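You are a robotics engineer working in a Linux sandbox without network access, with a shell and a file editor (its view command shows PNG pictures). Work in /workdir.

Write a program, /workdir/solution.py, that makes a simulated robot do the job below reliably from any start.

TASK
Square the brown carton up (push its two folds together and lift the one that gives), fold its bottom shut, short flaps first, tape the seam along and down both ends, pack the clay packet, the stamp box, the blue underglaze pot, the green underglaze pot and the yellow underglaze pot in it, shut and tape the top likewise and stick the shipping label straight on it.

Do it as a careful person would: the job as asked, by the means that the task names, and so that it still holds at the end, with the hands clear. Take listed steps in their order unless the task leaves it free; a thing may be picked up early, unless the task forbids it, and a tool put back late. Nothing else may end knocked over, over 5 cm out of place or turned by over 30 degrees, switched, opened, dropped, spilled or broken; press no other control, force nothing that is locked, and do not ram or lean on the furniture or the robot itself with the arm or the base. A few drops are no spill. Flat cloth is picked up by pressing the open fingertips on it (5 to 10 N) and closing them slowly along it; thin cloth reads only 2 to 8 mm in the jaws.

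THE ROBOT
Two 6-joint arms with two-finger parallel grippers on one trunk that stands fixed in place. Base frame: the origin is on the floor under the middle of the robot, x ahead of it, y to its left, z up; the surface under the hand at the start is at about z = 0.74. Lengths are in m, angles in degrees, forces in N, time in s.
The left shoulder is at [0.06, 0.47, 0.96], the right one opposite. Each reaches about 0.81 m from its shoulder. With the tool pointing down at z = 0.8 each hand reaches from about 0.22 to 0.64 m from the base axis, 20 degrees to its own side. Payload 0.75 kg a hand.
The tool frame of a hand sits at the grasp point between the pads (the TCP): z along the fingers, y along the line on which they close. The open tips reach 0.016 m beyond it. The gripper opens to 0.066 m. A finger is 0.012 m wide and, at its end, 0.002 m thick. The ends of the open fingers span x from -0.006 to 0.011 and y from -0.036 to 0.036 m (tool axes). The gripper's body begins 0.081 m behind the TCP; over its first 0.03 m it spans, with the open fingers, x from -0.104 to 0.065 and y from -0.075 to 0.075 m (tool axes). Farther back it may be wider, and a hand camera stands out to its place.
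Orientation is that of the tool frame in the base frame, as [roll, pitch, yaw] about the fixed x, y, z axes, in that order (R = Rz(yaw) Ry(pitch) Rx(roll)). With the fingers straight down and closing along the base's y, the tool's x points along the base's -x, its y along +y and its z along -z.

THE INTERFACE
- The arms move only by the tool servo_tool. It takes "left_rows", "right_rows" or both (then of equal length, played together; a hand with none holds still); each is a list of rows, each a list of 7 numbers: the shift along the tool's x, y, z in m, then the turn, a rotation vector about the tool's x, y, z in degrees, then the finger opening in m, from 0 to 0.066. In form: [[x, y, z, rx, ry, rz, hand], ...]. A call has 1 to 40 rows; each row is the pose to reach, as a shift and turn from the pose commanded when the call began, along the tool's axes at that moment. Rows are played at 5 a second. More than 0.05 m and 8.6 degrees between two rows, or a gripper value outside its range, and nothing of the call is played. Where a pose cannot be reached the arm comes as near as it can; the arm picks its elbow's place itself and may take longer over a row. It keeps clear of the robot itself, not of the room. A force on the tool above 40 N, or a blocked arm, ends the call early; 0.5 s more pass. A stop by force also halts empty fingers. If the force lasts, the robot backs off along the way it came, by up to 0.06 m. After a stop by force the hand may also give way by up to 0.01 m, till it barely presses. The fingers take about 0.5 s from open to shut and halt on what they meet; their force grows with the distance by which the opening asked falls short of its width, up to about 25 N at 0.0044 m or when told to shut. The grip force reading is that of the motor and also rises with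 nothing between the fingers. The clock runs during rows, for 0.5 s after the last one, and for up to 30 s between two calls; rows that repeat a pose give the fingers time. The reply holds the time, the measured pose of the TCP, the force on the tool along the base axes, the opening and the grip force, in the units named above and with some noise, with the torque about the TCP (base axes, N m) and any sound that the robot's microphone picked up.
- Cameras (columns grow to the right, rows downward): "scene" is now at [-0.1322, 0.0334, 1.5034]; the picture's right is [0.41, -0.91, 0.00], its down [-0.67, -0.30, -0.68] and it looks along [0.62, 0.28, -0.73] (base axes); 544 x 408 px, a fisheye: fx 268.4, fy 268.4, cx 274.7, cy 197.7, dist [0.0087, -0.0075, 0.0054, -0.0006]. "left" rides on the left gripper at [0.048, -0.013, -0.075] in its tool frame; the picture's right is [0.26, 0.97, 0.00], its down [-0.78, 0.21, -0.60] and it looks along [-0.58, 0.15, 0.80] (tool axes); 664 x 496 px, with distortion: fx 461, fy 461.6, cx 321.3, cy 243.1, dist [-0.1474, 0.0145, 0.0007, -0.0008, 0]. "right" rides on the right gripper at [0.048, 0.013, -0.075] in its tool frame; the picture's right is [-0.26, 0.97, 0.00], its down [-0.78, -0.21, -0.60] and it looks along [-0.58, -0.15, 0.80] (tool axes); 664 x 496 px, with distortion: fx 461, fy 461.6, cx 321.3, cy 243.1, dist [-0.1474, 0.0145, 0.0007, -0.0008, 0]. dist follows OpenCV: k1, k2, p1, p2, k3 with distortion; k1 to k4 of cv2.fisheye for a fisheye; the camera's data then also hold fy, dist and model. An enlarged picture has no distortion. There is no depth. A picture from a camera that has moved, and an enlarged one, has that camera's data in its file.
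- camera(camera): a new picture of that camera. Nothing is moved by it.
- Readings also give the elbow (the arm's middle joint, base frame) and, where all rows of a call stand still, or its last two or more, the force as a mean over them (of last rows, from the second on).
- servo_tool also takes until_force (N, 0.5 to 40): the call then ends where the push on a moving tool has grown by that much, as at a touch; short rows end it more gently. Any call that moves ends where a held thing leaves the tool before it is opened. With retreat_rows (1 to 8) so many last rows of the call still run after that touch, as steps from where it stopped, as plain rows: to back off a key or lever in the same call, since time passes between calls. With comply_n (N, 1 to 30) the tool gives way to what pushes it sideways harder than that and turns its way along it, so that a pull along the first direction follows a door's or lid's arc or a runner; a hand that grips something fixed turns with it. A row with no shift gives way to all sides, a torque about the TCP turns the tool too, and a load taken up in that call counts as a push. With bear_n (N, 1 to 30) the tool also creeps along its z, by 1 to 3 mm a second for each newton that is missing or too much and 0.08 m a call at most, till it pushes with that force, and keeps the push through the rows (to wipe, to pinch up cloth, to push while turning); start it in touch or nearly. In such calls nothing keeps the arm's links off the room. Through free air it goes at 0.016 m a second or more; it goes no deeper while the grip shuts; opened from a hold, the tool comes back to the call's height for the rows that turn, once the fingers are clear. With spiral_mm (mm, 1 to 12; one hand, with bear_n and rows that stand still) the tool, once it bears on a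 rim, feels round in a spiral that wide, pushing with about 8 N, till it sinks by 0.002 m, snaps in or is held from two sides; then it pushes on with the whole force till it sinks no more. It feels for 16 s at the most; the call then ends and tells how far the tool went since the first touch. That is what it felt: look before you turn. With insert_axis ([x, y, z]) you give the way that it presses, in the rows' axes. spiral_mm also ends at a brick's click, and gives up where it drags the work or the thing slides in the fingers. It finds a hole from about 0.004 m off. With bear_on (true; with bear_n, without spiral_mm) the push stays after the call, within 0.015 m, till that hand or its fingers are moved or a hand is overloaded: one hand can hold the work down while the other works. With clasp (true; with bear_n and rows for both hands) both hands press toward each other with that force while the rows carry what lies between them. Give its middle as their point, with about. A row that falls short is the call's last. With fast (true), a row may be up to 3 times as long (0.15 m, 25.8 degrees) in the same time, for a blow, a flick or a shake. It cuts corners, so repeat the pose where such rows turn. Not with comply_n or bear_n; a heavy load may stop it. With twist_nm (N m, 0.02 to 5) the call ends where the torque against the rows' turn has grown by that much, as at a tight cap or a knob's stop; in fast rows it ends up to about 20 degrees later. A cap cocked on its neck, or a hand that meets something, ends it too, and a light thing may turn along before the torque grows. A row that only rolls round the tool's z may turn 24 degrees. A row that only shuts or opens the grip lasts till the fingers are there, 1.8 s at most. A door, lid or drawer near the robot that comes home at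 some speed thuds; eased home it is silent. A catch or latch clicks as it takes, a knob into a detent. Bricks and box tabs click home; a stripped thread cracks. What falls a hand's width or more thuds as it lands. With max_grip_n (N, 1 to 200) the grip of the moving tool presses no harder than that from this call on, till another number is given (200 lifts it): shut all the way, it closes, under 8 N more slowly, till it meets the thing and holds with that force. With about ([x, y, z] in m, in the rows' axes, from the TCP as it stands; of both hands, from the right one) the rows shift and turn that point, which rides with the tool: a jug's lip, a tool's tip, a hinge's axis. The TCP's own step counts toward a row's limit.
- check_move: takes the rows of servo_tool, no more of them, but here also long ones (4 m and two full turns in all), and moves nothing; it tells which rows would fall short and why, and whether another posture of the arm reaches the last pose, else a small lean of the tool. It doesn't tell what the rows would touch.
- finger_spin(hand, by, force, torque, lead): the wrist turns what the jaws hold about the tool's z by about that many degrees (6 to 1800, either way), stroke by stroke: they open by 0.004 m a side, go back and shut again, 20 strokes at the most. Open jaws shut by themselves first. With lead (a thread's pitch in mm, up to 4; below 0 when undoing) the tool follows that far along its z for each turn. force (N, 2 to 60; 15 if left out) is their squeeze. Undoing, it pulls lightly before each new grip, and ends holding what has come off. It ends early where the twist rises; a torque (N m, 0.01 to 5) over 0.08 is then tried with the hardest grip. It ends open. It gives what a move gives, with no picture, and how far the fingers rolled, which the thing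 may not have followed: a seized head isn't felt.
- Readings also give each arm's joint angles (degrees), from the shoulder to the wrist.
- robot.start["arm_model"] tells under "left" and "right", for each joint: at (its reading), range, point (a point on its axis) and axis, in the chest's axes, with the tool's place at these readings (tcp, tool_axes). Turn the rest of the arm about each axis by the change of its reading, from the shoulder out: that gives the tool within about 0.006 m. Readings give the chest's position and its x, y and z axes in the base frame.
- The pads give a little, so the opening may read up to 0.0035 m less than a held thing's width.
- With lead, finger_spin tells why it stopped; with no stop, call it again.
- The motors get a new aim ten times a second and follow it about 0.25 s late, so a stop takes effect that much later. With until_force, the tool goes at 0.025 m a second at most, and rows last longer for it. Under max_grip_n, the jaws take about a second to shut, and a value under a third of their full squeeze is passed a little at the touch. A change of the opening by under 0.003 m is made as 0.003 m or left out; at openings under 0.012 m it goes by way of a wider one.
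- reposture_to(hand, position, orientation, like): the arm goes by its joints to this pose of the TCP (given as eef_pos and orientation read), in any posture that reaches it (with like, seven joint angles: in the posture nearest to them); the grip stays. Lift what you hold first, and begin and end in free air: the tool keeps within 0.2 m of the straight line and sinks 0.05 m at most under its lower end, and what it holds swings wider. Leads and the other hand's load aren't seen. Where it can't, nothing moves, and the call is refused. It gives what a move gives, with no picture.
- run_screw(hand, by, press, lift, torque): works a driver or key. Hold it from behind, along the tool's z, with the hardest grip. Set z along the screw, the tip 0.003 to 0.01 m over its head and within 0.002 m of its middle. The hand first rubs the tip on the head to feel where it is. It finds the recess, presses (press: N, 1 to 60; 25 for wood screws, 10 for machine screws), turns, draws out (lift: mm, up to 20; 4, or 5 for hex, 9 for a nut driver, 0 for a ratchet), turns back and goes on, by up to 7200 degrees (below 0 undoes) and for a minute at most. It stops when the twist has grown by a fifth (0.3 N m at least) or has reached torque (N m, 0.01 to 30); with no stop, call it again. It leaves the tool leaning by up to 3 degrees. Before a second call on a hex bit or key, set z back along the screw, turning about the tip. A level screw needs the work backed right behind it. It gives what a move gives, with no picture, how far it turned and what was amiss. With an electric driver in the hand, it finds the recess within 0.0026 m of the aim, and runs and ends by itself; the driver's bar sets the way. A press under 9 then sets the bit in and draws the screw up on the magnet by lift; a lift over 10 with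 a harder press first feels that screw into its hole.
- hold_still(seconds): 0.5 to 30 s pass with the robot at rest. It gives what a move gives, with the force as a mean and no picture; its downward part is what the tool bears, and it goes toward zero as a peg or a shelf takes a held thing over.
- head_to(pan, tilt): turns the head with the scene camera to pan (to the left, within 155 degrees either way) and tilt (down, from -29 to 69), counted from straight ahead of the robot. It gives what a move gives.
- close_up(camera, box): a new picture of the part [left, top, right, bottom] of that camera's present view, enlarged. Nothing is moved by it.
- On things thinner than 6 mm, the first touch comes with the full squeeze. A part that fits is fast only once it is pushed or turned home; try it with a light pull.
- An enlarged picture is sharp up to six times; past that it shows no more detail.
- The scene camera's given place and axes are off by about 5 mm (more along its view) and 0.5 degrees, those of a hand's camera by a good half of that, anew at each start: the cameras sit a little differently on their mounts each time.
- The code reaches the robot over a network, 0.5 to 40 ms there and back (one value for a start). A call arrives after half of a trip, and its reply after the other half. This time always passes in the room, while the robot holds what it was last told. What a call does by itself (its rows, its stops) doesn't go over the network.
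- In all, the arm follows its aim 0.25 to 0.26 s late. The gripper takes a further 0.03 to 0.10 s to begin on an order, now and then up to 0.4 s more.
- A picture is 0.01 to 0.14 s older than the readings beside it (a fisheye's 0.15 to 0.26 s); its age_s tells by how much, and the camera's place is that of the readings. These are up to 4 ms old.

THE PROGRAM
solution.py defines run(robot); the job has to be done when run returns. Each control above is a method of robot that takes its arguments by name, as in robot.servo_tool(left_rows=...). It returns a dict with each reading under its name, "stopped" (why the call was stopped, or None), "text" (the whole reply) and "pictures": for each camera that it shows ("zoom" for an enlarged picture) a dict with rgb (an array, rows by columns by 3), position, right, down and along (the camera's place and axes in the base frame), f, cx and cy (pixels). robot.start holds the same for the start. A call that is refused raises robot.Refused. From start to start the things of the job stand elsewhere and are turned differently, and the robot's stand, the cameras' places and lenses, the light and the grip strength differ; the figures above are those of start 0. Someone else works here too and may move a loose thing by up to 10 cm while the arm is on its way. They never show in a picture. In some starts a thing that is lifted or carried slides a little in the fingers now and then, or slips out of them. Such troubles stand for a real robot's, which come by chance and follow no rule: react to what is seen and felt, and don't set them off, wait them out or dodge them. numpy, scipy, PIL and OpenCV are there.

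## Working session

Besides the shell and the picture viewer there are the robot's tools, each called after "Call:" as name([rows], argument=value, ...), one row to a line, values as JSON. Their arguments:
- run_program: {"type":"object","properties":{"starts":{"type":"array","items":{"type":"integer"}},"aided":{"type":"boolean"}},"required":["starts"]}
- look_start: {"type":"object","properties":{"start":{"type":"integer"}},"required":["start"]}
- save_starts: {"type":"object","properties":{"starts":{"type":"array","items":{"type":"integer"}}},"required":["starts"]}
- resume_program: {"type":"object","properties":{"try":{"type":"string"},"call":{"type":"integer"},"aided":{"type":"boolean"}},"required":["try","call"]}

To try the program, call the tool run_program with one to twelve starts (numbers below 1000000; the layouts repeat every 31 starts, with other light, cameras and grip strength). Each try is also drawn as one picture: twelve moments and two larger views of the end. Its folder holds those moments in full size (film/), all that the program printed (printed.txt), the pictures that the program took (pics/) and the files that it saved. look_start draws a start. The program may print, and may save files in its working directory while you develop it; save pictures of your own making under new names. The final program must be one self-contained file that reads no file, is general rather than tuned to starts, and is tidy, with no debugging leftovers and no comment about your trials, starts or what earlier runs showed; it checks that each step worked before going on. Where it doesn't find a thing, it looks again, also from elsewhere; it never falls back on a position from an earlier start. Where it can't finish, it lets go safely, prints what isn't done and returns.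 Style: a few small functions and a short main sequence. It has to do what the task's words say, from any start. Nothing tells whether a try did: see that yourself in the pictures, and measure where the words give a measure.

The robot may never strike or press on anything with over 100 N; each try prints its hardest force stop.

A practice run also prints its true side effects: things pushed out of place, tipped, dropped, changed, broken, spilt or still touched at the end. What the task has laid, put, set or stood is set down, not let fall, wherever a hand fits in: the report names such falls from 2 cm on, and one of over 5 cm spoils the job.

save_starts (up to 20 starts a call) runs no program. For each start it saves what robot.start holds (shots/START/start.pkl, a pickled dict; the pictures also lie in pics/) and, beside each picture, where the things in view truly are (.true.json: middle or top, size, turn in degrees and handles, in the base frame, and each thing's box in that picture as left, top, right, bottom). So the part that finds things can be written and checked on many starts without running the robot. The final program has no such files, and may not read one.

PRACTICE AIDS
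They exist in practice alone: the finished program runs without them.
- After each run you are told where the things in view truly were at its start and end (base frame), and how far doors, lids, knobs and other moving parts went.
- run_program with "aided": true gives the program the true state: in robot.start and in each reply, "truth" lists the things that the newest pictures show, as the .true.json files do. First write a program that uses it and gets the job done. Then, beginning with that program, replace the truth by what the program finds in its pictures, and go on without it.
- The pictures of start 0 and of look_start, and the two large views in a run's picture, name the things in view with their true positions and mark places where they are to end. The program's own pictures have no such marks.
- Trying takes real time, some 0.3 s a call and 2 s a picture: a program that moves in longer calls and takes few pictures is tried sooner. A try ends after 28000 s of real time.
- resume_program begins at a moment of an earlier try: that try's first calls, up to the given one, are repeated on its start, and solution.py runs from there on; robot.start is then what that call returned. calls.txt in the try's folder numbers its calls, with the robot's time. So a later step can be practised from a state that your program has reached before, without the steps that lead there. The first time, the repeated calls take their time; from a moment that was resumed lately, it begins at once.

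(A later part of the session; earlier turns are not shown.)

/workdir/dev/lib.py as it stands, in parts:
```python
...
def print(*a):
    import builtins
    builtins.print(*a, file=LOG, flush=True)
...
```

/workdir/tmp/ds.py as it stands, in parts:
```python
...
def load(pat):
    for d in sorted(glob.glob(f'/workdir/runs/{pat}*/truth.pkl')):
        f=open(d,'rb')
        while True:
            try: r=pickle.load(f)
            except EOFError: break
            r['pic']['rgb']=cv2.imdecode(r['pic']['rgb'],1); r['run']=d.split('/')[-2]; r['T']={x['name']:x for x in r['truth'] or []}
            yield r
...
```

Call:
run_program(starts=[1,6,8,11,16,13], aided=true)

```text
start 1: the program ran to its end; ended at 1118 s after 555 calls; force stops 0; side effects: none; picture: runs/127_start1/film.png
truly, at the start (base frame, m): brown carton middle [0.4, -0.123, 0.742], turned -75.0 degrees; clay packet middle [0.319, 0.255, 0.759], turned 60.0 degrees; brown carton inside top [0.352, -0.136, 0.818], turned -75.0 degrees; stamp box middle [0.437, 0.167, 0.756], turned -42.0 degrees; blue underglaze pot middle [0.304, 0.118, 0.763], turned -109.0 degrees; green underglaze pot middle [0.544, 0.303, 0.763], turned -123.0 degrees; yellow underglaze pot middle [0.596, -0.082, 0.763], turned 82.0 degrees; shipping label middle [0.561, 0.171, 0.815], turned -121.0 degrees; brown carton left bottom flap middle [0.304, -0.113, 0.748], turned to 0.0 degrees (shut 90.0, open 0.0); brown carton left wall middle [0.391, -0.09, 0.748], turned to 2.0 degrees (shut 90.0, open 0.0); brown carton front bottom flap middle [0.31, -0.148, 0.742], turned to 0.0 degrees (shut 90.0, open 0.0); brown carton left top flap middle [0.478, -0.066, 0.748], turned to 0.0 degrees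 (shut 90.0, open 0.0); brown carton front top flap middle [0.491, -0.099, 0.742], turned to 0.0 degrees (shut 90.0, open 0.0); brown carton back bottom flap middle [0.349, -0.293, 0.751], turned to 0.0 degrees (shut 90.0, open 0.0); brown carton back wall middle [0.439, -0.268, 0.751], turned to 178.0 degrees (shut 90.0, open 0.0); brown carton back top flap middle [0.53, -0.243, 0.751], turned to 0.0 degrees (shut 90.0, open 0.0)
truly, at the end (base frame, m): brown carton middle [0.434, -0.038, 0.797], turned -40.0 degrees; green underglaze pot middle [0.386, -0.093, 0.766], turned -40.0 degrees; shipping label middle [0.401, -0.078, 0.855], turned -131.0 degrees; middle mould piece middle [0.435, 0.613, 0.779], turned -98.0 degrees; middle mould piece middle [0.5, 0.528, 0.779], turned -85.0 degrees; red tape gun middle [0.499, -0.439, 0.769], turned 15.0 degrees; red wedge middle [0.425, 0.736, 0.797], turned -90.0 degrees; pressure block middle [0.545, 0.615, 0.775], turned -86.0 degrees; brown carton back top flap middle [0.364, -0.13, 0.853], turned to 90.3 degrees (shut 90.0, open 0.0); brown carton back wall middle [0.339, -0.16, 0.797], turned to 92.5 degrees (shut 90.0, open 0.0); brown carton right top flap middle [0.442, -0.148, 0.846], turned to 94.5 degrees (shut 90.0, open 0.0); brown carton right wall middle [0.472, -0.171, 0.797], turned to 87.5 degrees (shut 90.0, open 0.0)
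truly, parts that move: brown carton left bottom flap turns from 90 (shut) to 0 (open) degrees: 0 at the start, -2.4 to 154.6 on the way, 89.7 at the end; brown carton left wall turns from 90 (shut) to 0 (open) degrees: 2 at the start, 2 to 135 on the way, 87.5 at the end; brown carton front bottom flap turns from 90 (shut) to 0 (open) degrees: 0 at the start, -30.9 to 90.5 on the way, 90 at the end; brown carton left top flap turns from 90 (shut) to 0 (open) degrees: 0 at the start, -85.1 to 146.5 on the way, 90.6 at the end; brown carton front top flap turns from 90 (shut) to 0 (open) degrees: 0 at the start, -118.2 to 90.4 on the way, 90.3 at the end; brown carton back bottom flap turns from 90 (shut) to 0 (open) degrees: 0 at the start, -29.9 to 90.5 on the way, 90 at the end; brown carton back wall turns from 90 (shut) to 0 (open) degrees: 178 at the start, 45 to 178 on the way, 92.5 at the end; brown carton back top flap turns from 90 (shut) to 0 (open) degrees: 0 at the start, -29.6 to 90.5 on the way, 90.3 at the end

start 6: the program ran to its end; ended at 1222 s after 631 calls; force stops 1, the hardest at 40 N; side effects: none; picture: runs/127_start6/film.png
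truly, at the start (base frame, m): brown carton middle [0.409, -0.134, 0.742], turned -70.0 degrees; clay packet middle [0.486, 0.18, 0.759], turned -129.0 degrees; brown carton inside top [0.362, -0.15, 0.818], turned -70.0 degrees; stamp box middle [0.43, 0.047, 0.756], turned -86.0 degrees; blue underglaze pot middle [0.298, 0.125, 0.763], turned 48.0 degrees; green underglaze pot middle [0.39, 0.123, 0.763], turned -71.0 degrees; yellow underglaze pot middle [0.332, 0.046, 0.763], turned 60.0 degrees; shipping label middle [0.587, 0.101, 0.815], turned -87.0 degrees; brown carton front bottom flap middle [0.32, -0.165, 0.742], turned to 0.0 degrees (shut 90.0, open 0.0); brown carton left bottom flap middle [0.312, -0.131, 0.748], turned to 0.0 degrees (shut 90.0, open 0.0); brown carton left wall middle [0.397, -0.101, 0.748], turned to 2.0 degrees (shut 90.0, open 0.0); brown carton back wall middle [0.459, -0.275, 0.751], turned to 178.0 degrees (shut 90.0, open 0.0); brown carton back bottom flap middle [0.371, -0.307, 0.751], turned to 0.0 degrees (shut 90.0, open 0.0); brown carton left top flap middle [0.481, -0.07, 0.748], turned to 0.0 degrees (shut 90.0, open 0.0); brown carton front top flap middle [0.497, -0.102, 0.742], turned to 0.0 degrees (shut 90.0, open 0.0); brown carton back top flap middle [0.547, -0.243, 0.751], turned to 0.0 degrees (shut 90.0, open 0.0)
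truly, at the end (base frame, m): brown carton middle [0.443, -0.038, 0.797], turned -39.0 degrees; green underglaze pot middle [0.395, -0.092, 0.766], turned -15.0 degrees; shipping label middle [0.416, -0.073, 0.854], turned -129.0 degrees; middle mould piece middle [0.435, 0.563, 0.779], turned -98.0 degrees; middle mould piece middle [0.5, 0.478, 0.779], turned -85.0 degrees; red wedge middle [0.425, 0.686, 0.797], turned -90.0 degrees; red tape gun middle [0.489, -0.493, 0.769], turned 13.0 degrees; pressure block middle [0.545, 0.565, 0.775], turned -86.0 degrees; brown carton back top flap middle [0.371, -0.128, 0.853], turned to 90.8 degrees (shut 90.0, open 0.0); brown carton back wall middle [0.347, -0.157, 0.797], turned to 90.4 degrees (shut 90.0, open 0.0); slip funnel middle [0.425, 0.737, 0.769], turned -90.0 degrees; brown carton right top flap middle [0.452, -0.145, 0.843], turned to 99.6 degrees (shut 90.0, open 0.0)
truly, parts that move: brown carton front bottom flap turns from 90 (shut) to 0 (open) degrees: 0 at the start, -31.8 to 92 on the way, 90 at the end; brown carton left bottom flap turns from 90 (shut) to 0 (open) degrees: 0 at the start, -1.5 to 152.7 on the way, 89.7 at the end; brown carton left wall turns from 90 (shut) to 0 (open) degrees: 2 at the start, 2 to 135.1 on the way, 89.6 at the end; brown carton back wall turns from 90 (shut) to 0 (open) degrees: 178 at the start, 45 to 178 on the way, 90.4 at the end; brown carton back bottom flap turns from 90 (shut) to 0 (open) degrees: 0 at the start, -32.7 to 91.6 on the way, 90.3 at the end; brown carton left top flap turns from 90 (shut) to 0 (open) degrees: 0 at the start, -85 to 146.5 on the way, 100.6 at the end; brown carton front top flap turns from 90 (shut) to 0 (open) degrees: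 0 at the start, -119.9 to 91.4 on the way, 91 at the end; brown carton back top flap turns from 90 (shut) to 0 (open) degrees: 0 at the start, -33.5 to 91.7 on the way, 90.8 at the end

start 8: the program ran to its end; ended at 1084 s after 536 calls; force stops 4, the hardest at 43 N; side effects: none; picture: runs/127_start8/film.png
truly, at the start (base frame, m): brown carton middle [0.425, -0.153, 0.742], turned -90.0 degrees; clay packet middle [0.395, 0.248, 0.759], turned 107.0 degrees; brown carton inside top [0.375, -0.153, 0.818], turned -90.0 degrees; stamp box middle [0.462, 0.027, 0.756], turned 105.0 degrees; blue underglaze pot middle [0.387, 0.128, 0.763], turned -87.0 degrees; green underglaze pot middle [0.322, 0.17, 0.763], turned 30.0 degrees; yellow underglaze pot middle [0.499, 0.186, 0.763], turned -138.0 degrees; shipping label middle [0.585, 0.092, 0.815], turned -90.0 degrees; brown carton left bottom flap middle [0.335, -0.118, 0.748], turned to 0.0 degrees (shut 90.0, open 0.0); brown carton front bottom flap middle [0.331, -0.153, 0.742], turned to 0.0 degrees (shut 90.0, open 0.0); brown carton left wall middle [0.425, -0.118, 0.748], turned to 2.0 degrees (shut 90.0, open 0.0); brown carton left top flap middle [0.515, -0.118, 0.748], turned to 0.0 degrees (shut 90.0, open 0.0); brown carton back bottom flap middle [0.331, -0.303, 0.751], turned to 0.0 degrees (shut 90.0, open 0.0); brown carton front top flap middle [0.519, -0.153, 0.742], turned to 0.0 degrees (shut 90.0, open 0.0); brown carton back wall middle [0.425, -0.303, 0.751], turned to 178.0 degrees (shut 90.0, open 0.0); label feeder middle [0.611, 0.092, 0.777], turned -90.0 degrees
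truly, at the end (base frame, m): brown carton middle [0.454, 0.029, 0.797], turned -36.0 degrees; clay packet middle [0.416, -0.001, 0.765], turned 142.0 degrees; stamp box middle [0.475, -0.037, 0.763], turned 144.0 degrees; blue underglaze pot middle [0.457, -0.121, 0.768], turned 164.0 degrees; green underglaze pot middle [0.388, -0.085, 0.764], turned -125.0 degrees; yellow underglaze pot middle [0.423, 0.011, 0.807], turned -73.0 degrees; shipping label middle [0.585, 0.092, 0.815], turned -90.0 degrees; middle mould piece middle [0.435, 0.563, 0.779], turned -98.0 degrees; middle mould piece middle [0.5, 0.478, 0.779], turned -85.0 degrees; red wedge middle [0.425, 0.686, 0.797], turned -90.0 degrees; red tape gun middle [0.486, -0.542, 0.769], turned 11.0 degrees; pressure block middle [0.545, 0.565, 0.775], turned -86.0 degrees; brown carton back top flap middle [0.365, -0.106, 0.891], turned to -11.4 degrees (shut 90.0, open 0.0); slip funnel middle [0.425, 0.737, 0.769], turned -90.0 degrees
truly, parts that move: brown carton left bottom flap turns from 90 (shut) to 0 (open) degrees: 0 at the start, -3 to 155.9 on the way, 89.7 at the end; brown carton front bottom flap turns from 90 (shut) to 0 (open) degrees: 0 at the start, -29.4 to 90.6 on the way, 90 at the end; brown carton left wall turns from 90 (shut) to 0 (open) degrees: 2 at the start, 2 to 135 on the way, 87.5 at the end; brown carton left top flap turns from 90 (shut) to 0 (open) degrees: 0 at the start, -86.2 to 154.6 on the way, 92.7 at the end; brown carton back bottom flap turns from 90 (shut) to 0 (open) degrees: 0 at the start, -32.4 to 90.5 on the way, 90 at the end; brown carton front top flap turns from 90 (shut) to 0 (open) degrees: 0 at the start, -31.4 to 10.6 on the way, 1.8 at the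 end; brown carton back wall turns from 90 (shut) to 0 (open) degrees: 178 at the start, 45 to 178 on the way, 92.5 at the end; brown carton back top flap turns from 90 (shut) to 0 (open) degrees: 0 at the start, -41.3 to 2.2 on the way, -11.4 at the end

start 11: the program ran to its end; ended at 1133 s after 546 calls; force stops 0; side effects: none; picture: runs/127_start11/film.png
truly, at the start (base frame, m): brown carton middle [0.428, -0.102, 0.742], turned -63.0 degrees; clay packet middle [0.41, 0.199, 0.759], turned -79.0 degrees; brown carton inside top [0.384, -0.125, 0.818], turned -63.0 degrees; stamp box middle [0.604, 0.063, 0.756], turned -74.0 degrees; blue underglaze pot middle [0.321, 0.207, 0.763], turned -107.0 degrees; green underglaze pot middle [0.281, 0.053, 0.763], turned -88.0 degrees; yellow underglaze pot middle [0.401, 0.116, 0.763], turned 140.0 degrees; shipping label middle [0.539, 0.187, 0.815], turned -85.0 degrees; brown carton left bottom flap middle [0.332, -0.112, 0.748], turned to 0.0 degrees (shut 90.0, open 0.0); brown carton front bottom flap middle [0.345, -0.145, 0.742], turned to 0.0 degrees (shut 90.0, open 0.0); brown carton left wall middle [0.412, -0.071, 0.748], turned to 2.0 degrees (shut 90.0, open 0.0); label feeder middle [0.564, 0.19, 0.777], turned -85.0 degrees; brown carton left top flap middle [0.492, -0.029, 0.748], turned to 0.0 degrees (shut 90.0, open 0.0); brown carton back bottom flap middle [0.414, -0.278, 0.751], turned to 0.0 degrees (shut 90.0, open 0.0); brown carton front top flap middle [0.512, -0.059, 0.742], turned to 0.0 degrees (shut 90.0, open 0.0); brown carton back wall middle [0.497, -0.235, 0.751], turned to 178.0 degrees (shut 90.0, open 0.0)
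truly, at the end (base frame, m): brown carton middle [0.443, -0.037, 0.797], turned -43.0 degrees; green underglaze pot middle [0.393, -0.087, 0.766], turned -38.0 degrees; shipping label middle [0.419, -0.068, 0.855], turned -130.0 degrees; middle mould piece middle [0.435, 0.563, 0.779], turned -98.0 degrees; middle mould piece middle [0.5, 0.478, 0.779], turned -85.0 degrees; red wedge middle [0.425, 0.686, 0.797], turned -90.0 degrees; red tape gun middle [0.505, -0.551, 0.769], turned 1.0 degrees; pressure block middle [0.545, 0.565, 0.775], turned -86.0 degrees; brown carton back top flap middle [0.369, -0.126, 0.853], turned to 90.2 degrees (shut 90.0, open 0.0); brown carton right top flap middle [0.446, -0.147, 0.846], turned to 94.6 degrees (shut 90.0, open 0.0); brown carton back wall middle [0.343, -0.154, 0.797], turned to 92.5 degrees (shut 90.0, open 0.0); slip funnel middle [0.425, 0.737, 0.769], turned -90.0 degrees
truly, parts that move: brown carton left bottom flap turns from 90 (shut) to 0 (open) degrees: 0 at the start, -3.4 to 154.7 on the way, 89.7 at the end; brown carton front bottom flap turns from 90 (shut) to 0 (open) degrees: 0 at the start, -33.3 to 90.5 on the way, 90 at the end; brown carton left wall turns from 90 (shut) to 0 (open) degrees: 2 at the start, 2 to 135 on the way, 87.5 at the end; brown carton left top flap turns from 90 (shut) to 0 (open) degrees: 0 at the start, -85.2 to 146.6 on the way, 90.3 at the end; brown carton back bottom flap turns from 90 (shut) to 0 (open) degrees: 0 at the start, -33.4 to 90.5 on the way, 90 at the end; brown carton front top flap turns from 90 (shut) to 0 (open) degrees: 0 at the start, -118 to 90.4 on the way, 90.3 at the end; brown carton back wall turns from 90 (shut) to 0 (open) degrees: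 178 at the start, 45 to 178 on the way, 92.5 at the end; brown carton back top flap turns from 90 (shut) to 0 (open) degrees: 0 at the start, -32.3 to 90.5 on the way, 90.2 at the end

start 16: the program ran to its end; ended at 1110 s after 558 calls; force stops 0; side effects: none; picture: runs/127_start16/film.png
truly, at the start (base frame, m): brown carton middle [0.425, -0.203, 0.742], turned -90.0 degrees; clay packet middle [0.43, 0.107, 0.759], turned -86.0 degrees; brown carton inside top [0.375, -0.203, 0.818], turned -90.0 degrees; stamp box middle [0.405, 0.03, 0.756], turned -80.0 degrees; blue underglaze pot middle [0.304, 0.032, 0.763], turned -177.0 degrees; green underglaze pot middle [0.509, 0.168, 0.763], turned -177.0 degrees; yellow underglaze pot middle [0.377, 0.204, 0.763], turned -97.0 degrees; shipping label middle [0.585, 0.042, 0.815], turned -90.0 degrees; brown carton left bottom flap middle [0.335, -0.168, 0.748], turned to 0.0 degrees (shut 90.0, open 0.0); brown carton left wall middle [0.425, -0.168, 0.748], turned to 2.0 degrees (shut 90.0, open 0.0); brown carton front bottom flap middle [0.331, -0.203, 0.742], turned to 0.0 degrees (shut 90.0, open 0.0); brown carton left top flap middle [0.515, -0.168, 0.748], turned to 0.0 degrees (shut 90.0, open 0.0); brown carton back bottom flap middle [0.331, -0.353, 0.751], turned to 0.0 degrees (shut 90.0, open 0.0); brown carton back wall middle [0.425, -0.353, 0.751], turned to 178.0 degrees (shut 90.0, open 0.0); brown carton front top flap middle [0.519, -0.203, 0.742], turned to 0.0 degrees (shut 90.0, open 0.0); label feeder middle [0.611, 0.042, 0.777], turned -90.0 degrees
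truly, at the end (base frame, m): brown carton middle [0.429, -0.039, 0.797], turned -40.0 degrees; green underglaze pot middle [0.383, -0.095, 0.766], turned -118.0 degrees; shipping label middle [0.401, -0.076, 0.855], turned -129.0 degrees; middle mould piece middle [0.435, 0.513, 0.779], turned -98.0 degrees; red wedge middle [0.425, 0.636, 0.797], turned -90.0 degrees; middle mould piece middle [0.5, 0.428, 0.779], turned -85.0 degrees; red tape gun middle [0.478, -0.59, 0.769], turned 10.0 degrees; pressure block middle [0.545, 0.515, 0.775], turned -86.0 degrees; slip funnel middle [0.425, 0.687, 0.769], turned -90.0 degrees; brown carton back top flap middle [0.359, -0.131, 0.853], turned to 90.3 degrees (shut 90.0, open 0.0); brown carton back wall middle [0.335, -0.16, 0.797], turned to 92.5 degrees (shut 90.0, open 0.0); brown carton right top flap middle [0.437, -0.148, 0.846], turned to 94.5 degrees (shut 90.0, open 0.0); slip funnel middle [0.425, 0.733, 0.769], turned -90.0 degrees; funnel stand middle [0.425, 0.732, 0.751], turned -90.0 degrees; brown carton right wall middle [0.467, -0.172, 0.797], turned to 87.5 degrees (shut 90.0, open 0.0)
truly, parts that move: brown carton left bottom flap turns from 90 (shut) to 0 (open) degrees: 0 at the start, -2.2 to 154.6 on the way, 89.7 at the end; brown carton left wall turns from 90 (shut) to 0 (open) degrees: 2 at the start, 2 to 135 on the way, 87.5 at the end; brown carton front bottom flap turns from 90 (shut) to 0 (open) degrees: 0 at the start, -33 to 90.5 on the way, 90 at the end; brown carton left top flap turns from 90 (shut) to 0 (open) degrees: 0 at the start, -85.1 to 146.5 on the way, 90.2 at the end; brown carton back bottom flap turns from 90 (shut) to 0 (open) degrees: 0 at the start, -33.1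 to 90.5 on the way, 90 at the end; brown carton back wall turns from 90 (shut) to 0 (open) degrees: 178 at the start, 45 to 178 on the way, 92.5 at the end; brown carton front top flap turns from 90 (shut) to 0 (open) degrees: 0 at the start, -120.4 to 90.4 on the way, 90.3 at the end; brown carton back top flap turns from 90 (shut) to 0 (open) degrees: 0 at the start, -31.9 to 90.5 on the way, 90.3 at the end

start 13: the program ran to its end; ended at 1099 s after 537 calls; force stops 0; side effects: none; picture: runs/127_start13/film.png
truly, at the start (base frame, m): brown carton middle [0.446, -0.072, 0.742], turned -81.0 degrees; clay packet middle [0.475, 0.202, 0.759], turned 130.0 degrees; brown carton inside top [0.397, -0.08, 0.818], turned -81.0 degrees; stamp box middle [0.544, 0.1, 0.756], turned 63.0 degrees; blue underglaze pot middle [0.587, 0.247, 0.763], turned -171.0 degrees; green underglaze pot middle [0.365, 0.217, 0.763], turned -87.0 degrees; yellow underglaze pot middle [0.359, 0.121, 0.763], turned 65.0 degrees; shipping label middle [0.68, 0.185, 0.815], turned -105.0 degrees; brown carton left bottom flap middle [0.352, -0.052, 0.748], turned to 0.0 degrees (shut 90.0, open 0.0); brown carton front bottom flap middle [0.354, -0.088, 0.742], turned to 0.0 degrees (shut 90.0, open 0.0); brown carton left wall middle [0.44, -0.038, 0.748], turned to 2.0 degrees (shut 90.0, open 0.0); brown carton back bottom flap middle [0.378, -0.235, 0.751], turned to 0.0 degrees (shut 90.0, open 0.0); label feeder middle [0.705, 0.179, 0.777], turned -105.0 degrees; brown carton back wall middle [0.471, -0.22, 0.751], turned to 178.0 degrees (shut 90.0, open 0.0); brown carton left top flap middle [0.529, -0.023, 0.748], turned to 0.0 degrees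 (shut 90.0, open 0.0); brown carton front top flap middle [0.539, -0.057, 0.742], turned to 0.0 degrees (shut 90.0, open 0.0)
truly, at the end (base frame, m): brown carton middle [0.442, -0.035, 0.797], turned -42.0 degrees; green underglaze pot middle [0.391, -0.095, 0.766], turned -35.0 degrees; shipping label middle [0.409, -0.074, 0.855], turned -132.0 degrees; middle mould piece middle [0.485, 0.664, 0.779], turned -98.0 degrees; middle mould piece middle [0.55, 0.579, 0.779], turned -85.0 degrees; brown carton back top flap middle [0.37, -0.125, 0.853], turned to 90.2 degrees (shut 90.0, open 0.0); red tape gun middle [0.559, -0.478, 0.769], turned 24.0 degrees; brown carton back wall middle [0.344, -0.154, 0.797], turned to 92.5 degrees (shut 90.0, open 0.0); brown carton right top flap middle [0.447, -0.145, 0.846], turned to 94.6 degrees (shut 90.0, open 0.0); brown carton right wall middle [0.477, -0.169, 0.797], turned to 87.5 degrees (shut 90.0, open 0.0)
truly, parts that move: brown carton left bottom flap turns from 90 (shut) to 0 (open) degrees: 0 at the start, -3.8 to 154.5 on the way, 89.7 at the end; brown carton front bottom flap turns from 90 (shut) to 0 (open) degrees: 0 at the start, -29.8 to 90.6 on the way, 90 at the end; brown carton left wall turns from 90 (shut) to 0 (open) degrees: 2 at the start, 2 to 135 on the way, 87.5 at the end; brown carton back bottom flap turns from 90 (shut) to 0 (open) degrees: 0 at the start, -31 to 90.5 on the way, 90 at the end; brown carton back wall turns from 90 (shut) to 0 (open) degrees: 178 at the start, 45 to 178 on the way, 92.5 at the end; brown carton left top flap turns from 90 (shut) to 0 (open) degrees: 0 at the start, -85.1 to 146.5 on the way, 90 at the end; brown carton front top flap turns from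 90 (shut) to 0 (open) degrees: 0 at the start, -123.8 to 90.4 on the way, 90.3 at the end; brown carton right bottom flap turns from 90 (shut) to 0 (open) degrees: -0 at the start, -0 to 159.3 on the way, 89.7 at the end
```

```bash
cd /workdir && python3 dev/s.py 127 && grep -h errors runs/127_*/log.txt
```

```text
127_start1 #cal:7 c21/27 c29/29 c14/19 c30/30 #clear:42 #open:117 f f t38 o94 t92 #stand:152 #spread:159 bbb #short:174 b #long:182 bb g [True] b w16,15,15,15 #flip:277 b (0.0) #flare:285 bbbb #pack:331 bbbbb #back:408 bb #short2:420 b #long2:429 bb g [True] b w16,16,16,16 #label:524 bb stuck 4,26 -0.4 0.84; 
127_start11 #cal:7 c27/33 c33/33 c25/32 c33/35 #clear:41 #open:101 f f f t38 o94 t92 #stand:143 #spread:150 bbb #short:165 b #long:173 bb g [True] b w18,18,18,17 #flip:268 b (-0.002) #flare:276 bbbb #pack:322 bbbbb #back:399 bb #short2:411 b #long2:420 bb g [True] b w16,16,15,15 #label:515 bb stuck 1,38 3.9 0.76; 
127_start13 #cal:6 c21/25 c34/35 c13/21 c35/35 #clear:41 #open:101 f f t36 o101 t92 #stand:136 #spread:143 bbb #short:158 b #long:166 bb g [True] b w20,19,19,19 #flip:259 b (0.005) #flare:267 bbbb #pack:313 bbbbb #back:392 bb #short2:404 b #long2:413 bb g [True] b w17,18,18,18 #label:506 bb stuck 2,26 0.4 0.84; 
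127_start16 #cal:7 c25/31 c31/32 c20/28 c34/34 #clear:41 #open:109 f f t35 o95 t91 #stand:144 #spread:151 bbb #short:166 b #long:174 bb g [True] b w16,16,15,14 #flip:271 b (0.004) #flare:279 bbbb #pack:325 bbbbb #back:408 bb #short2:420 b #long2:429 bb g [True] b w15,15,15,15 #label:524 bb stuck 1,30 2.3 0.81; 
127_start6 #cal:6 c22/25 c35/35 c11/17 c20/32 #clear:40 !96 fly>gets_through l the held thing left the to; #open:113 f f t38 o96 t92 #stand:148 #spread:155 bbb #short:170 b #long:178 !195 bear>gets_through l the arm was blocked (hand ; BLOCKED 195; b !217 bear>gets_through l the force on the tool pass; BLOCKED 217; bbb g [True] b w17,17,16,16 #flip:317 b (0.003) #flare:325 bbbb #pack:371 bb !396 lift>gets_through l the held thing left the to; bbbb #back:484 bb #short2:496 b #long2:505 bb g [True] b w16,16,15,15 #label:600 bb stuck 1,32 1.2 0.7; 
127_start8 #cal:7 c35/35 c35/35 c34/35 c35/35 #clear:40 !95 lift>gets_through l the held thing left the to; #open:112 f f t37 o96 t92 #stand:147 #spread:154 bbb #short:169 b #long:177 bb g [True] b w15,15,15,15 #flip:274 b (0.001) #flare:282 bbbb #pack:358 bbbbb #back:444 bb #short2:456 !459 fold_short_flaps>gets_through r the force on the tool pass; BLOCKED 459; bb !475 fold_short_flaps>gets_through r the force on the tool pass; BLOCKED 475; bbbb #long2:506 !518 bear>gets_through l the arm was blocked; the c; BLOCKED 518; bb !525 fly>gets_through r the force on the tool pass; BLOCKED 525; bb !532 fly>gets_through r the force on the tool pass; BLOCKED 532; b FAILURE the arms keep meeting something [main, 2279, persist, 2122]; 
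26 errors left [-0.8 -0.5  0.2  2.   0.6  1. ] -2,0,1 21 of 27
26 errors left [-0.8 -0.3  0.1  2.   0.6  1. ] -1,0,-1 29 of 29
42 errors right [-1.1 -0.4  0.2  3.5  0.2 -2.5] 1,1,3 14 of 19
42 errors right [-1.1 -0.4  0.3  3.4  0.1 -2.3] -1,0,2 30 of 30
24 errors left [ 1.  -0.6  0.8 -1.1 -1.5 -0. ] -2,1,7 27 of 33
24 errors left [ 0.9 -0.5  0.6 -1.1 -1.5  0.2] -4,1,8 33 of 33
41 errors right [-0.5 -0.4  0.7  2.5 -1.6 -2.5] -1,-1,2 25 of 32
41 errors right [-0.5 -0.4  0.6  2.6 -1.5 -2.8] -2,-2,3 33 of 35
25 errors left [-1.5 -0.4 -0.2  3.6  1.9  4.2] -2,2,2 21 of 25
25 errors left [-1.6 -0.2 -0.3  3.5  1.8  4. ] -3,2,2 34 of 35
41 errors right [ 1.2  0.1 -0.6 -4.6  1.5  1.8] -2,-2,0 13 of 21
41 errors right [ 1.2  0.4 -0.6 -4.7  1.5  2.1] 0,-1,-2 35 of 35
24 errors left [-0.8 -0.2 -0.2  2.5 -0.2 -2.5] 2,-1,0 25 of 31
24 errors left [-0.8 -0.2 -0.2  2.5 -0.3 -2.4] 3,-1,0 31 of 32
41 errors right [ 1.2 -0.1 -0.1 -2.9 -1.7 -1.7] 0,0,2 20 of 28
41 errors right [ 1.3 -0.  -0.1 -2.8 -1.9 -1.7] -1,-2,3 34 of 34
23 errors left [-1.5 -0.3  0.1  4.5  0.5 -1.4] -4,0,5 22 of 25
23 errors left [-1.5 -0.5  0.4  4.4  0.1 -0.7] -6,-1,6 35 of 35
40 errors right [ 1.7 -1.4  1.3 -4.7 -0.4  1.4] -6,2,5 11 of 17
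40 errors right [ 1.8 -0.9  1.4 -5.1 -1.2  1.9] -2,6,4 20 of 32
23 errors left [ 0.2  0.2 -0.5 -0.2  0.  -1.3] 0,1,6 35 of 35
23 errors left [ 0.2  0.2 -0.5 -0.2 -0.  -1.5] 0,2,7 35 of 35
40 errors right [-0.8 -0.   0.2  2.2  0.2 -0.5] -2,-1,2 34 of 35
40 errors right [-0.8 -0.   0.2  2.2  0.2 -0.4] -2,-1,2 35 of 35
```

```bash
cd /workdir && awk '/## flare/,/## back/' runs/127_start8/log.txt | cut -c1-200 | grep -v '^   T\|heard' | head -70; cat tmp/pk.py
```

```text
## flare 282
   score 0.112 0,1,1,-1
285 box 354,-38,851 60 skew 3 err 3,1 -1,0 0,1,1,-1 
   score 0.16 -1,1,1,-1
293 box 361,61,851 90 skew 2 err 2,1 1,0 -1,1,1,-1 
   score 0.135 -14,0,5,-1
300 box 360,60,851 90 skew 2 err 4,1 1,-1 -14,0,5,-1 
7,0 2,24 l:117,68,-31 L42,135,51 e3,-3,8 R44,-59,39 e12,4,22 bt=-14 fb=90 ft=-22 lb=92 lt=0 lw=88 rt=1
7,3 1,24 l:117,68,-31 L42,135,51 e4,-3,8 R44,-59,39 e13,4,23 bt=-14 fb=90 ft=-22 lb=92 lt=0 lw=88 rt=1
8,6 1,24 l:117,68,-31 L42,136,51 e4,-3,8 R44,-59,39 e12,4,23 bt=-14 fb=90 ft=-22 lb=92 lt=0 lw=88 rt=1
8,9 1,24 l:117,68,-31 L42,136,51 e4,-3,8 R44,-59,39 e12,4,23 bt=-14 fb=90 ft=-22 lb=91 lt=0 lw=88 rt=1
8,12 4,28 l:117,73,-36 L43,147,39 e4,-2,8 R43,-55,40 e16,3,24 bt=-25 fb=90 ft=-16 lb=91 lt=0 lw=88
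9,15 3,29 l:117,73,-37 L43,148,38 e5,-2,7 R43,-54,40 e17,3,24 bt=-26 fb=90 ft=-14 lb=91 lt=0 lw=88
10,15 2,29 l:117,74,-37 L43,149,37 e5,-2,6 R43,-53,40 e18,3,24 bt=-26 fb=90 ft=-14 lb=91 lt=0 lw=88
10,15 1,29 l:117,74,-38 L43,149,37 e6,-1,6 R43,-53,40 e18,3,24 bt=-26 fb=90 ft=-14 lb=91 lt=0 lw=88
10,15 -1,35 l:117,74,-47 L44,155,17 e4,-1,0 R42,-47,42 e24,2,26 bt=-36 fb=90 ft=-2 lb=91 lt=0 lw=88
10,15 -1,35 l:117,74,-47 L44,155,17 e4,-1,0 R42,-47,42 e24,2,26 bt=-36 fb=90 ft=-2 lb=91 lt=0 lw=88
10,15 -1,35 l:117,74,-48 L44,155,16 e4,-1,0 R42,-47,42 e24,2,26 bt=-36 fb=90 ft=-2 lb=91 lt=0 lw=88
10,15 -1,35 l:117,74,-48 L44,155,16 e4,-1,0 R42,-47,42 e24,2,26 bt=-36 fb=90 ft=-2 lb=91 lt=0 lw=88
9,15 1,28 l:117,69,-54 L44,155,3 e2,-1,1 R41,-48,43 e24,1,27 bt=-41 fb=90 ft=3 lb=91 lt=2 lw=88
10,15 1,29 l:117,69,-54 L44,155,3 e2,-1,2 R41,-48,43 e24,1,27 bt=-41 fb=90 ft=3 lb=91 lt=2 lw=88
10,15 2,29 l:116,69,-54 L44,155,4 e2,-1,2 R41,-48,43 e24,1,27 bt=-41 fb=90 ft=3 lb=91 lt=2 lw=88
10,15 2,29 l:116,68,-54 L44,154,4 e1,-1,2 R41,-48,43 e24,1,27 bt=-41 fb=90 ft=3 lb=91 lt=2 lw=88
11,15 18,13 l:116,68,-54 L43,158,4 e6,-2,17 R41,-47,43 e24,1,27 bt=-41 fb=90 ft=2 lb=91 lt=2 lw=88
14,15 18,9 l:116,68,-54 L43,156,4 e5,-2,17 R41,-47,44 e24,1,27 bt=-40 fb=90 ft=3 lb=91 lt=2 lw=88
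15,15 18,8 l:116,68,-54 L42,156,4 e5,-2,17 R41,-47,44 e25,1,27 bt=-40 fb=90 ft=3 lb=91 lt=2 lw=88
15,15 18,8 l:116,68,-54 L43,156,4 e4,-2,17 R41,-47,44 e25,1,27 bt=-40 fb=90 ft=3 lb=91 lt=2 lw=88
   score 0.131 -76,0,1,0
350 box 400,72,851 99 skew 2 err 0,1 0,-1 -76,0,1,0 
## pack 358
   score 0.066 -87,-55,4,-53
   score 0.088 -3,-53,98,-58
359 box 363,61,851 88 skew 1 err 6,1 0,-1 -3,-53,98,-58 bt=-29 ft=-3 lt=-49 rb=93 rt=-50
   seen stamp box ('1,0,0', -1, np.float64(0.57), 0.032)
   grip 0.049
   in L p383,10,818 e6,-9,17 r-2,-2,0 f2,-4,12 w49 q55,50,58,0,70,56 |
   down L p392,6,815 e14,-13,36 r-3,-4,0 f0,2,23 w49 q55,50,58,-1,67,56 |
   score 0.032 -83,-55,-7,-52
   score 0.08 -4,-51,95,-59
375 box 364,61,851 89 skew 1 err 6,1 1,-1 -4,-51,95,-59 bb=90 bt=-29 ft=-4 lt=-49 rb=90 rt=-49
   seen clay packet ('1,1,0', -1, np.float64(0.62), 0.038)
   grip 0.0519
   in L p381,98,815 e1,-13,14 r-2,-2,-2 f5,-11,6 w52 q49,36,85,0,58,49 |
   ! 387 persist>pack_all>pack>set_down>gets_through stopped in row 3 (left hand): the force on the tool changed by as much as was asked; the commanded pose now lies on the row's line, as far along as
387 L p384,95,814 e0,0,0 r0,0,0 f0,-1,1 w52 q49,36,85,0,56,49 |
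   ! 388 persist>pack_all>pack>set_down>gets_through stopped in row 5 (left hand): the force on the tool changed by as much as was asked; the commanded pose now lies on the row's line, as far along as
388 L p388,93,812 e0,0,0 r0,0,0 f-1,2,0 w52 q49,35,87,-1,51,48 |
   ! 389 persist>pack_all>pack>set_down>gets_through stopped in row 4 (left hand): the force on the tool changed by as much as was asked; the commanded pose now lies on the row's line, as far along as
389 L p387,90,811 e0,0,0 r0,0,0 f-1,1,0 w52 q49,34,90,0,47,47 |
   down L p387,90,811 e0,0,0 r0,0,0 f-1,1,0 w52 q49,34,90,0,47,47 |
   score 0.086 -85,-52,-28,-53
392 box 359,64,851 88 skew 2 err 2,2 0,0 -85,-52,-28,-53 bt=-29 lt=-49 rb=90 rt=-50
   seen yellow pot ('1,0,0', 0, np.float64(0.81), 0.046)
   grip 0.0389
   in L p402,77,823 e-7,-13,15 r-2,-1,-1 f-8,4,13 w39 q48,41,74,1,64,50 |
   in L p406,86,823 e-3,-5,7 r-1,0,-1 f-8,6,7 w39 q48,41,74,0,65,50 |
   ! 405 persist>pack_all>pack>set_down>gets_through stopped in row 3 (left hand): the force on the tool changed by as much as was asked; the commanded pose now lies on the row's line, as far along as
405 L p408,83,822 e0,0,0 r0,0,0 f-1,-2,2 w39 q48,41,74,0,64,50 |
   ! 406 persist>pack_all>pack>set_down>gets_through stopped in row 4 (left hand): the force on the tool changed by as much as was asked; the commanded pose now lies on the row's line, as far along as
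406 L p408,82,822 e0,0,0 r0,0,0 f-1,0,2 w39 q48,40,75,0,62,49 |
   ! 407 persist>pack_all>pack>set_down>gets_through stopped in row 4 (left hand): the force on the tool changed by as much as was asked; the commanded pose now lies on the row's line, as far along as
407 L p407,82,822 e0,0,0 r0,0,0 f-5,3,0 w39 q48,40,76,1,62,49 |
   down L p407,82,822 e0,0,0 r0,0,0 f-5,3,0 w39 q48,40,76,1,62,49 |
   score 0.075 -80,-51,-26,-51
410 box 358,62,851 88 skew 3 err 0,1 1,0 -80,-51,-26,-51 bt=-29 ft=-4 lt=-49 rb=90 rt=-49
   seen blue pot ('1,1,0', 0, np.float64(0.8), 0.046)
   grip 0.0391
   in L p394,29,818 e-9,-8,10 r-1,0,-1 f-10,5,8 w39 q52,49,59,1,72,54 |
   ! 422 persist>pack_all>pack>set_down>gets_through stopped in row 3 (left hand): the force on the tool changed by as much as was asked; the commanded pose now lies on the row's line, as far along as
422 L p396,27,818 e0,0,0 r0,0,0 f0,0,3 w39 q52,49,60,1,70,54 |
import cv2,numpy as np,pickle,sys,glob
# pk.py SIZE COLS run:n[:x0,y0,x1,y1] ...
S,C=int(sys.argv[1]),int(sys.argv[2]); ims=[]
for a in sys.argv[3:]:
    d,ns,*box=a.split(':'); d=sorted(glob.glob(f'runs/{d}')+glob.glob(f'runs/{d}_*'))[0]; f=open(d+'/truth.pkl','rb'); R={}
    while 1:
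        try: r=pickle.load(f)
        except EOFError: break
        R[r['n']]=r
    for n in sum([[k for k in R if int(x.split('-')[0])<=k<=int(x.split('-')[-1])] for x in ns.split(',')],[]):
        i=cv2.imdecode(R[n]['pic']['rgb'],1)[...,::-1]; h,w=i.shape[:2]
        if box: b=[float(x) for x in box[0].split(',')]; i=i[int(h*b[1]):int(h*b[3]),int(w*b[0]):int(w*b[2])]
        k=S/max(i.shape[:2]); i=cv2.resize(i,None,fx=k,fy=k,interpolation=cv2.INTER_AREA if k<1 else cv2.INTER_CUBIC)[:S,:S]
        ims.append(cv2.putText(i.copy(),f'{d[5:]} {n}',(4,16),0,.55,(0,255,255),2))
H=max(i.shape[0] for i in ims); ims=[np.pad(i,((0,H-i.shape[0]),(0,S-i.shape[1]),(0,0))) for i in ims]; ims+=[ims[0]*0]*(-len(ims)%C)
cv2.imwrite('tmp/m.png',np.vstack([np.hstack(ims[i:i+C]) for i in range(0,len(ims),C)]))
```

```bash
cd /workdir && awk '/## long 1/,/## flip/' runs/127_start6/log.txt | cut -c1-220 | head -42
```

```text
## long 178
7,6 -5,1 l:115,1,-56 r:-109,3,-56 L1,80,23 e-3,-3,4 R10,-71,54 e-2,0,-3 bb=5 bt=0 fb=18 lb=96 lw=87 rb=97
6,6 -5,-1 l:115,1,-56 r:-108,4,-56 L1,80,23 e-3,-3,4 R10,-49,42 e-4,-1,-6 bb=5 bt=1 fb=45 lb=95 lw=87 rb=97
6,0 2,0 l:115,7,-56 r:-109,9,-56 L3,73,55 e0,2,-2 R9,-27,10 e-1,3,6 bb=17 fb=90 ft=-4 lb=93 lw=87 rb=97
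6,1 24,0 l:115,7,-56 r:-109,9,-56 L-1,73,55 e20,17,5 R8,-28,10 e-1,2,5 bb=20 fb=90 ft=-4 lb=93 lw=87 rb=97
9,1 25,0 l:115,7,-56 r:-109,9,-56 L-2,74,56 e21,17,6 R8,-28,10 e0,1,5 bb=19 fb=90 ft=-4 lb=93 lw=88 rb=97
12,1 25,0 l:115,7,-56 r:-109,8,-56 L-3,74,56 e21,16,6 R8,-29,10 e0,1,5 bb=20 fb=90 ft=-3 lb=93 lw=88 rb=97
   ! 195 persist>seal>shut_long_flaps>fold_long_flaps>bear>gets_through stopped in row 1 (left hand): the arm was blocked (hand on the other arm); the commanded pose is now the measured one
195 L p435,-33,997 e0,0,0 r0,0,0 f5,-5,4 w0 q57,41,45,-11,68,19 |
BLOCKED 195
   score 0.065 4,105,56,95
   score 0.07 4,102,56,82
   score 0.067 3,103,55,92
198 box 371,-95,927 139 skew -4 err -1,0 0,-1 4,102,56,82 fb=52 rb=97
7,6 -33,-1 l:112,-40,-56 r:-111,-10,-56 L6,51,23 e-26,-20,4 R8,-68,56 e2,-1,-1 bb=5 bt=1 fb=52 lb=92 lw=87 rb=97
4,6 -25,-2 l:113,-30,-56 r:-111,-7,-56 L5,59,22 e-20,-14,3 R7,-46,43 e0,-2,-5 bb=5 bt=1 fb=60 lb=92 lw=88 rb=97
6,0 -12,0 l:113,-21,-56 r:-111,1,-56 L5,59,55 e-11,-6,-2 R7,-27,10 e1,1,5 bb=11 fb=91 ft=-3 lb=96 lw=88 rb=97
4,1 23,0 l:112,-21,-56 r:-111,1,-56 L-2,72,55 e19,16,5 R5,-28,9 e2,0,4 bb=7 fb=91 ft=-2 lb=105 lw=88 rb=97
7,1 24,0 l:112,-21,-56 r:-112,0,-56 L-3,72,55 e20,15,5 R5,-28,9 e3,-1,4 bb=7 fb=91 ft=-2 lb=105 lw=89 rb=98
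10,1 23,0 l:112,-21,-56 r:-112,0,-56 L-4,72,55 e20,15,5 R4,-28,9 e3,-1,4 bb=7 fb=91 ft=-2 lb=105 lw=89 rb=98
13,1 22,0 l:112,-22,-56 r:-112,-1,-56 L-3,71,54 e19,14,4 R4,-28,9 e2,-2,4 bb=8 fb=91 ft=-1 lb=108 lw=89 rb=100
   ! 217 persist>seal>shut_long_flaps>fold_long_flaps>bear>gets_through stopped in row 3 (left hand): the force on the tool passed its limit at 40 N (the readings are from after the stop); the commanded pose is now the m
217 L p417,-40,978 e0,0,0 r0,0,0 f1,0,-3 w0 q59,40,48,-14,66,22 |
BLOCKED 217
   score 0.085 14,97,57,89
220 box 363,-106,927 140 skew -2 err -2,-1 0,-2 14,97,57,89 fb=54 rb=97
7,6 -29,-2 l:113,-33,-56 r:-110,-8,-56 L11,54,18 e-26,-17,-1 R8,-68,56 e0,2,-1 bb=15 bt=1 fb=54 lb=92 lw=89 rb=97
4,6 -21,-3 l:113,-27,-56 r:-110,-5,-56 L8,62,18 e-18,-13,-1 R8,-45,44 e-1,0,-5 bb=15 bt=1 fb=58 lb=92 lw=89 rb=97
6,0 -17,0 l:113,-18,-56 r:-111,2,-56 L8,55,53 e-14,-9,-4 R8,-27,9 e0,3,5 bb=18 fb=91 ft=-3 lb=99 lw=90 rb=98
3,1 14,0 l:113,-18,-56 r:-111,2,-56 L1,62,53 e11,9,3 R6,-27,9 e1,1,4 bb=15 fb=91 ft=-3 lb=102 lw=90 rb=100
6,1 14,0 l:113,-18,-56 r:-111,2,-56 L1,62,53 e12,9,3 R6,-27,9 e1,1,4 bb=15 fb=91 ft=-3 lb=103 lw=90 rb=102
9,1 3,0 l:113,-20,-56 r:-111,0,-56 L3,53,48 e4,4,-2 R5,-28,8 e2,0,4 bb=22 fb=91 ft=-2 lb=104 lw=90 rb=104
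9,1 -3,0 l:113,-21,-56 r:-110,-1,-56 L3,33,28 e3,2,-6 R4,-28,8 e2,0,4 bb=59 fb=91 ft=-1 lb=106 lw=90 rb=106
 l:113,-21,-56 r:-110,-1,-56 L2,26,10 e4,1,6 R4,-28,8 e2,0,4 bb=87 bt=4 fb=92 lb=109 lw=90 rb=110
   score 0.115 49,85,88,86
243 box 356,-116,927 143 skew 0 err -1,-2 0,0 49,85,88,86 bb=50 fb=92 lb=111 rb=112
   score 0.12 93,95,93,93
249 box 352,-117,927 143 skew -1 err -2,0 0,-1 93,95,93,93 bb=91 fb=92 lb=108 rb=108
   gun 445,-523,769 12 0,0,0 0
   gun score 0.67 4,13,-12
261 seen -104,10,35 held -13,0,-7 -2,13,0
-155,40 115 pv 13 0 true -159,6,38 be 115 ln -1 f 8,-7,-10 l:111,0,-60
```

```bash
cd /workdir && sed -n '295,305p' runs/127_start8/calls.txt | cut -c1-120; python3 tmp/pk.py 330 4 127_start8:293,300,305,350,359 127_start1:303-304 127_start16:297; grep -h -A1 "^[0-9]* box 3[56][0-9],[56][0-9],851 9" runs/127_start{1,6,11,13,16}/log.txt | grep -v score | cut -c1-130 | grep -A1 ' -1[0-9],' | head -30
```

```text
295 609.4 s servo_tool
296 612.7 s servo_tool
297 615.2 s servo_tool
298 616.2 s servo_tool
299 621.2 s servo_tool
300 621.2 s close_up
301 627.5 s servo_tool
302 629.2 s servo_tool
303 630.8 s servo_tool
304 632.0 s servo_tool
305 632.0 s camera
303 box 368,57,851 90 skew 2 err 3,1 1,-1 -13,-1,4,-1 
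7,0 2,-5 l:121,8,-54 L44,128,42 e-3,-1,-1 R37,-73,10 e0,-1,-6 bb=90 bt=-2 ft=-36 lb=90 lt=-1 lw=87 rt=0
--
343 box 367,63,851 90 skew 0 err 0,0 0,0 -13,0,7,0 
7,0 3,-10 l:112,0,-54 L39,126,41 e-4,-3,-2 R41,-79,7 e-6,1,-9 bb=91 bt=-22 fb=91 ft=-42 lb=100 lt=0 lw=90
```

View /workdir/tmp/m.png

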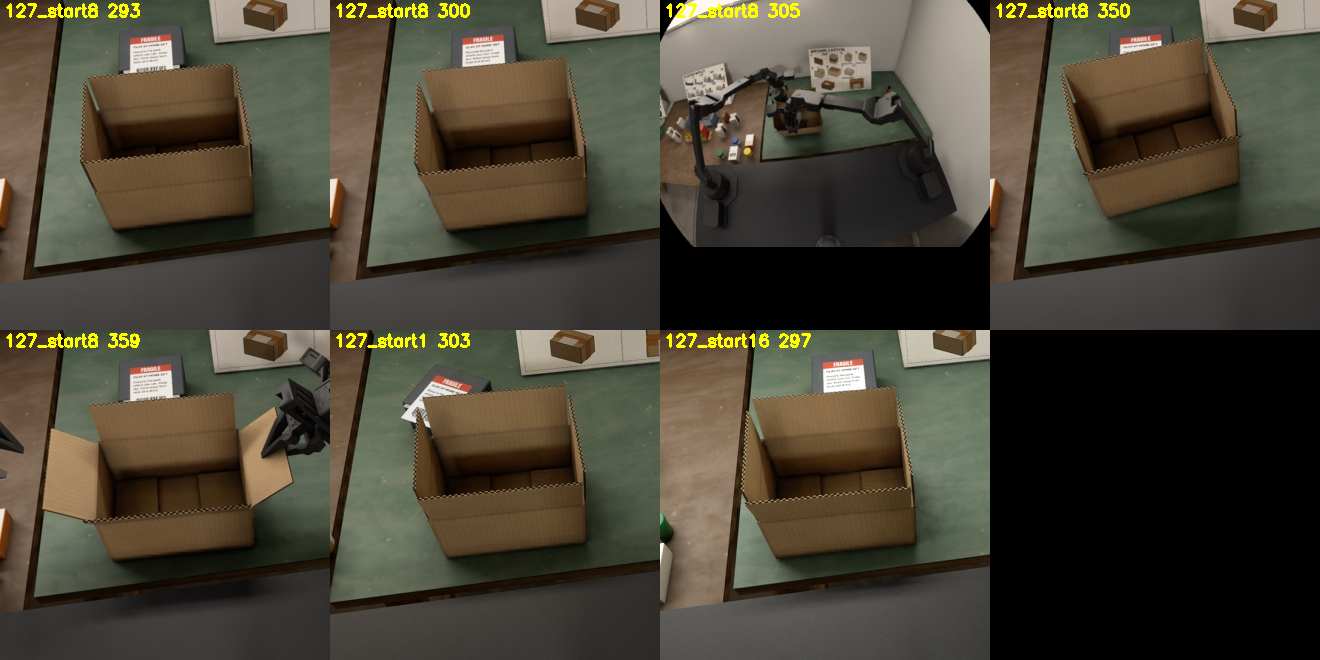

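```bash
cd /workdir && python3 tmp/pk.py 440 3 127_start8:305,321,345:0.25,0.2,0.6,0.62 127_start1:308,310,314:0.25,0.2,0.6,0.62; grep -h -B3 "^## pack" runs/127_start*/log.txt | grep box; python3 - <<'EOF'
import pickle,numpy as np
np.set_printoptions(precision=3,suppress=True,linewidth=200)
for d,r in(('127_start8',range(300,306)),('127_start1',range(303,309))):
    f=open(f'/workdir/runs/{d}/state.pkl','rb')
    while 1:
        s=pickle.load(f)
        if s['n'] in r: print(s['n'],*[(k[0],((s[k]['p']-s[k]['goal'][0])*1000).round().tolist(),round(s[k]['width']*1000),s[k]['force'].round().tolist()) for k in('left','right')])
        if s['n']>r[-1]: break
EOF
```

```text
323 box 373,66,851 91 skew 2 err 3,1 1,0 -63,-1,4,-1 
314 box 330,64,851 89 skew 2 err 2,0 0,0 -65,0,15,-2 
305 box 387,80,851 89 skew 2 err 2,2 1,0 -67,1,2,-1 bt=-10
317 box 325,68,851 89 skew 3 err 4,0 1,0 -63,0,19,-4 
363 box 326,67,851 91 skew 0 err 2,0 0,0 -67,1,-1,-1 
350 box 400,72,851 99 skew 2 err 0,1 0,-1 -76,0,1,0 
300 ('l', [-1.0, -0.0, 8.0], 66, [3.0, -0.0, 2.0]) ('r', [-2.0, -1.0, -6.0], 66, [4.0, -0.0, 3.0])
301 ('l', [3.0, 3.0, -5.0], 60, [-4.0, 4.0, -1.0]) ('r', [-3.0, -0.0, -1.0], 50, [-4.0, -9.0, -2.0])
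302 ('l', [0.0, 0.0, 1.0], 60, [-1.0, -2.0, 4.0]) ('r', [-11.0, 8.0, 8.0], 50, [0.0, 1.0, 3.0])
303 ('l', [-1.0, -1.0, 3.0], 48, [-7.0, 3.0, 3.0]) ('r', [8.0, 5.0, 20.0], 16, [6.0, 13.0, 12.0])
304 ('l', [3.0, -3.0, 8.0], 48, [-6.0, -1.0, 8.0]) ('r', [12.0, 4.0, 22.0], 16, [6.0, 0.0, 15.0])
305 ('l', [3.0, -3.0, 8.0], 48, [-6.0, -1.0, 8.0]) ('r', [12.0, 4.0, 22.0], 16, [6.0, 0.0, 15.0])
303 ('l', [-2.0, 1.0, 2.0], 66, [4.0, -1.0, 2.0]) ('r', [-1.0, -2.0, -1.0], 66, [4.0, 0.0, 3.0])
304 ('l', [0.0, 3.0, -7.0], 60, [-6.0, 4.0, -1.0]) ('r', [-4.0, -1.0, -8.0], 50, [-4.0, -8.0, -2.0])
305 ('l', [0.0, -1.0, 1.0], 60, [0.0, -1.0, 2.0]) ('r', [-1.0, 5.0, 3.0], 50, [0.0, -1.0, 1.0])
306 ('l', [0.0, 1.0, -1.0], 48, [-6.0, 4.0, -1.0]) ('r', [-1.0, -0.0, -6.0], 3, [5.0, 11.0, 1.0])
307 ('l', [-3.0, -1.0, -1.0], 50, [-13.0, 6.0, 6.0]) ('r', [-0.0, -1.0, -6.0], 3, [10.0, 11.0, 4.0])
308 ('l', [-3.0, -1.0, -1.0], 50, [-13.0, 6.0, 6.0]) ('r', [-0.0, -1.0, -6.0], 3, [10.0, 11.0, 4.0])
```

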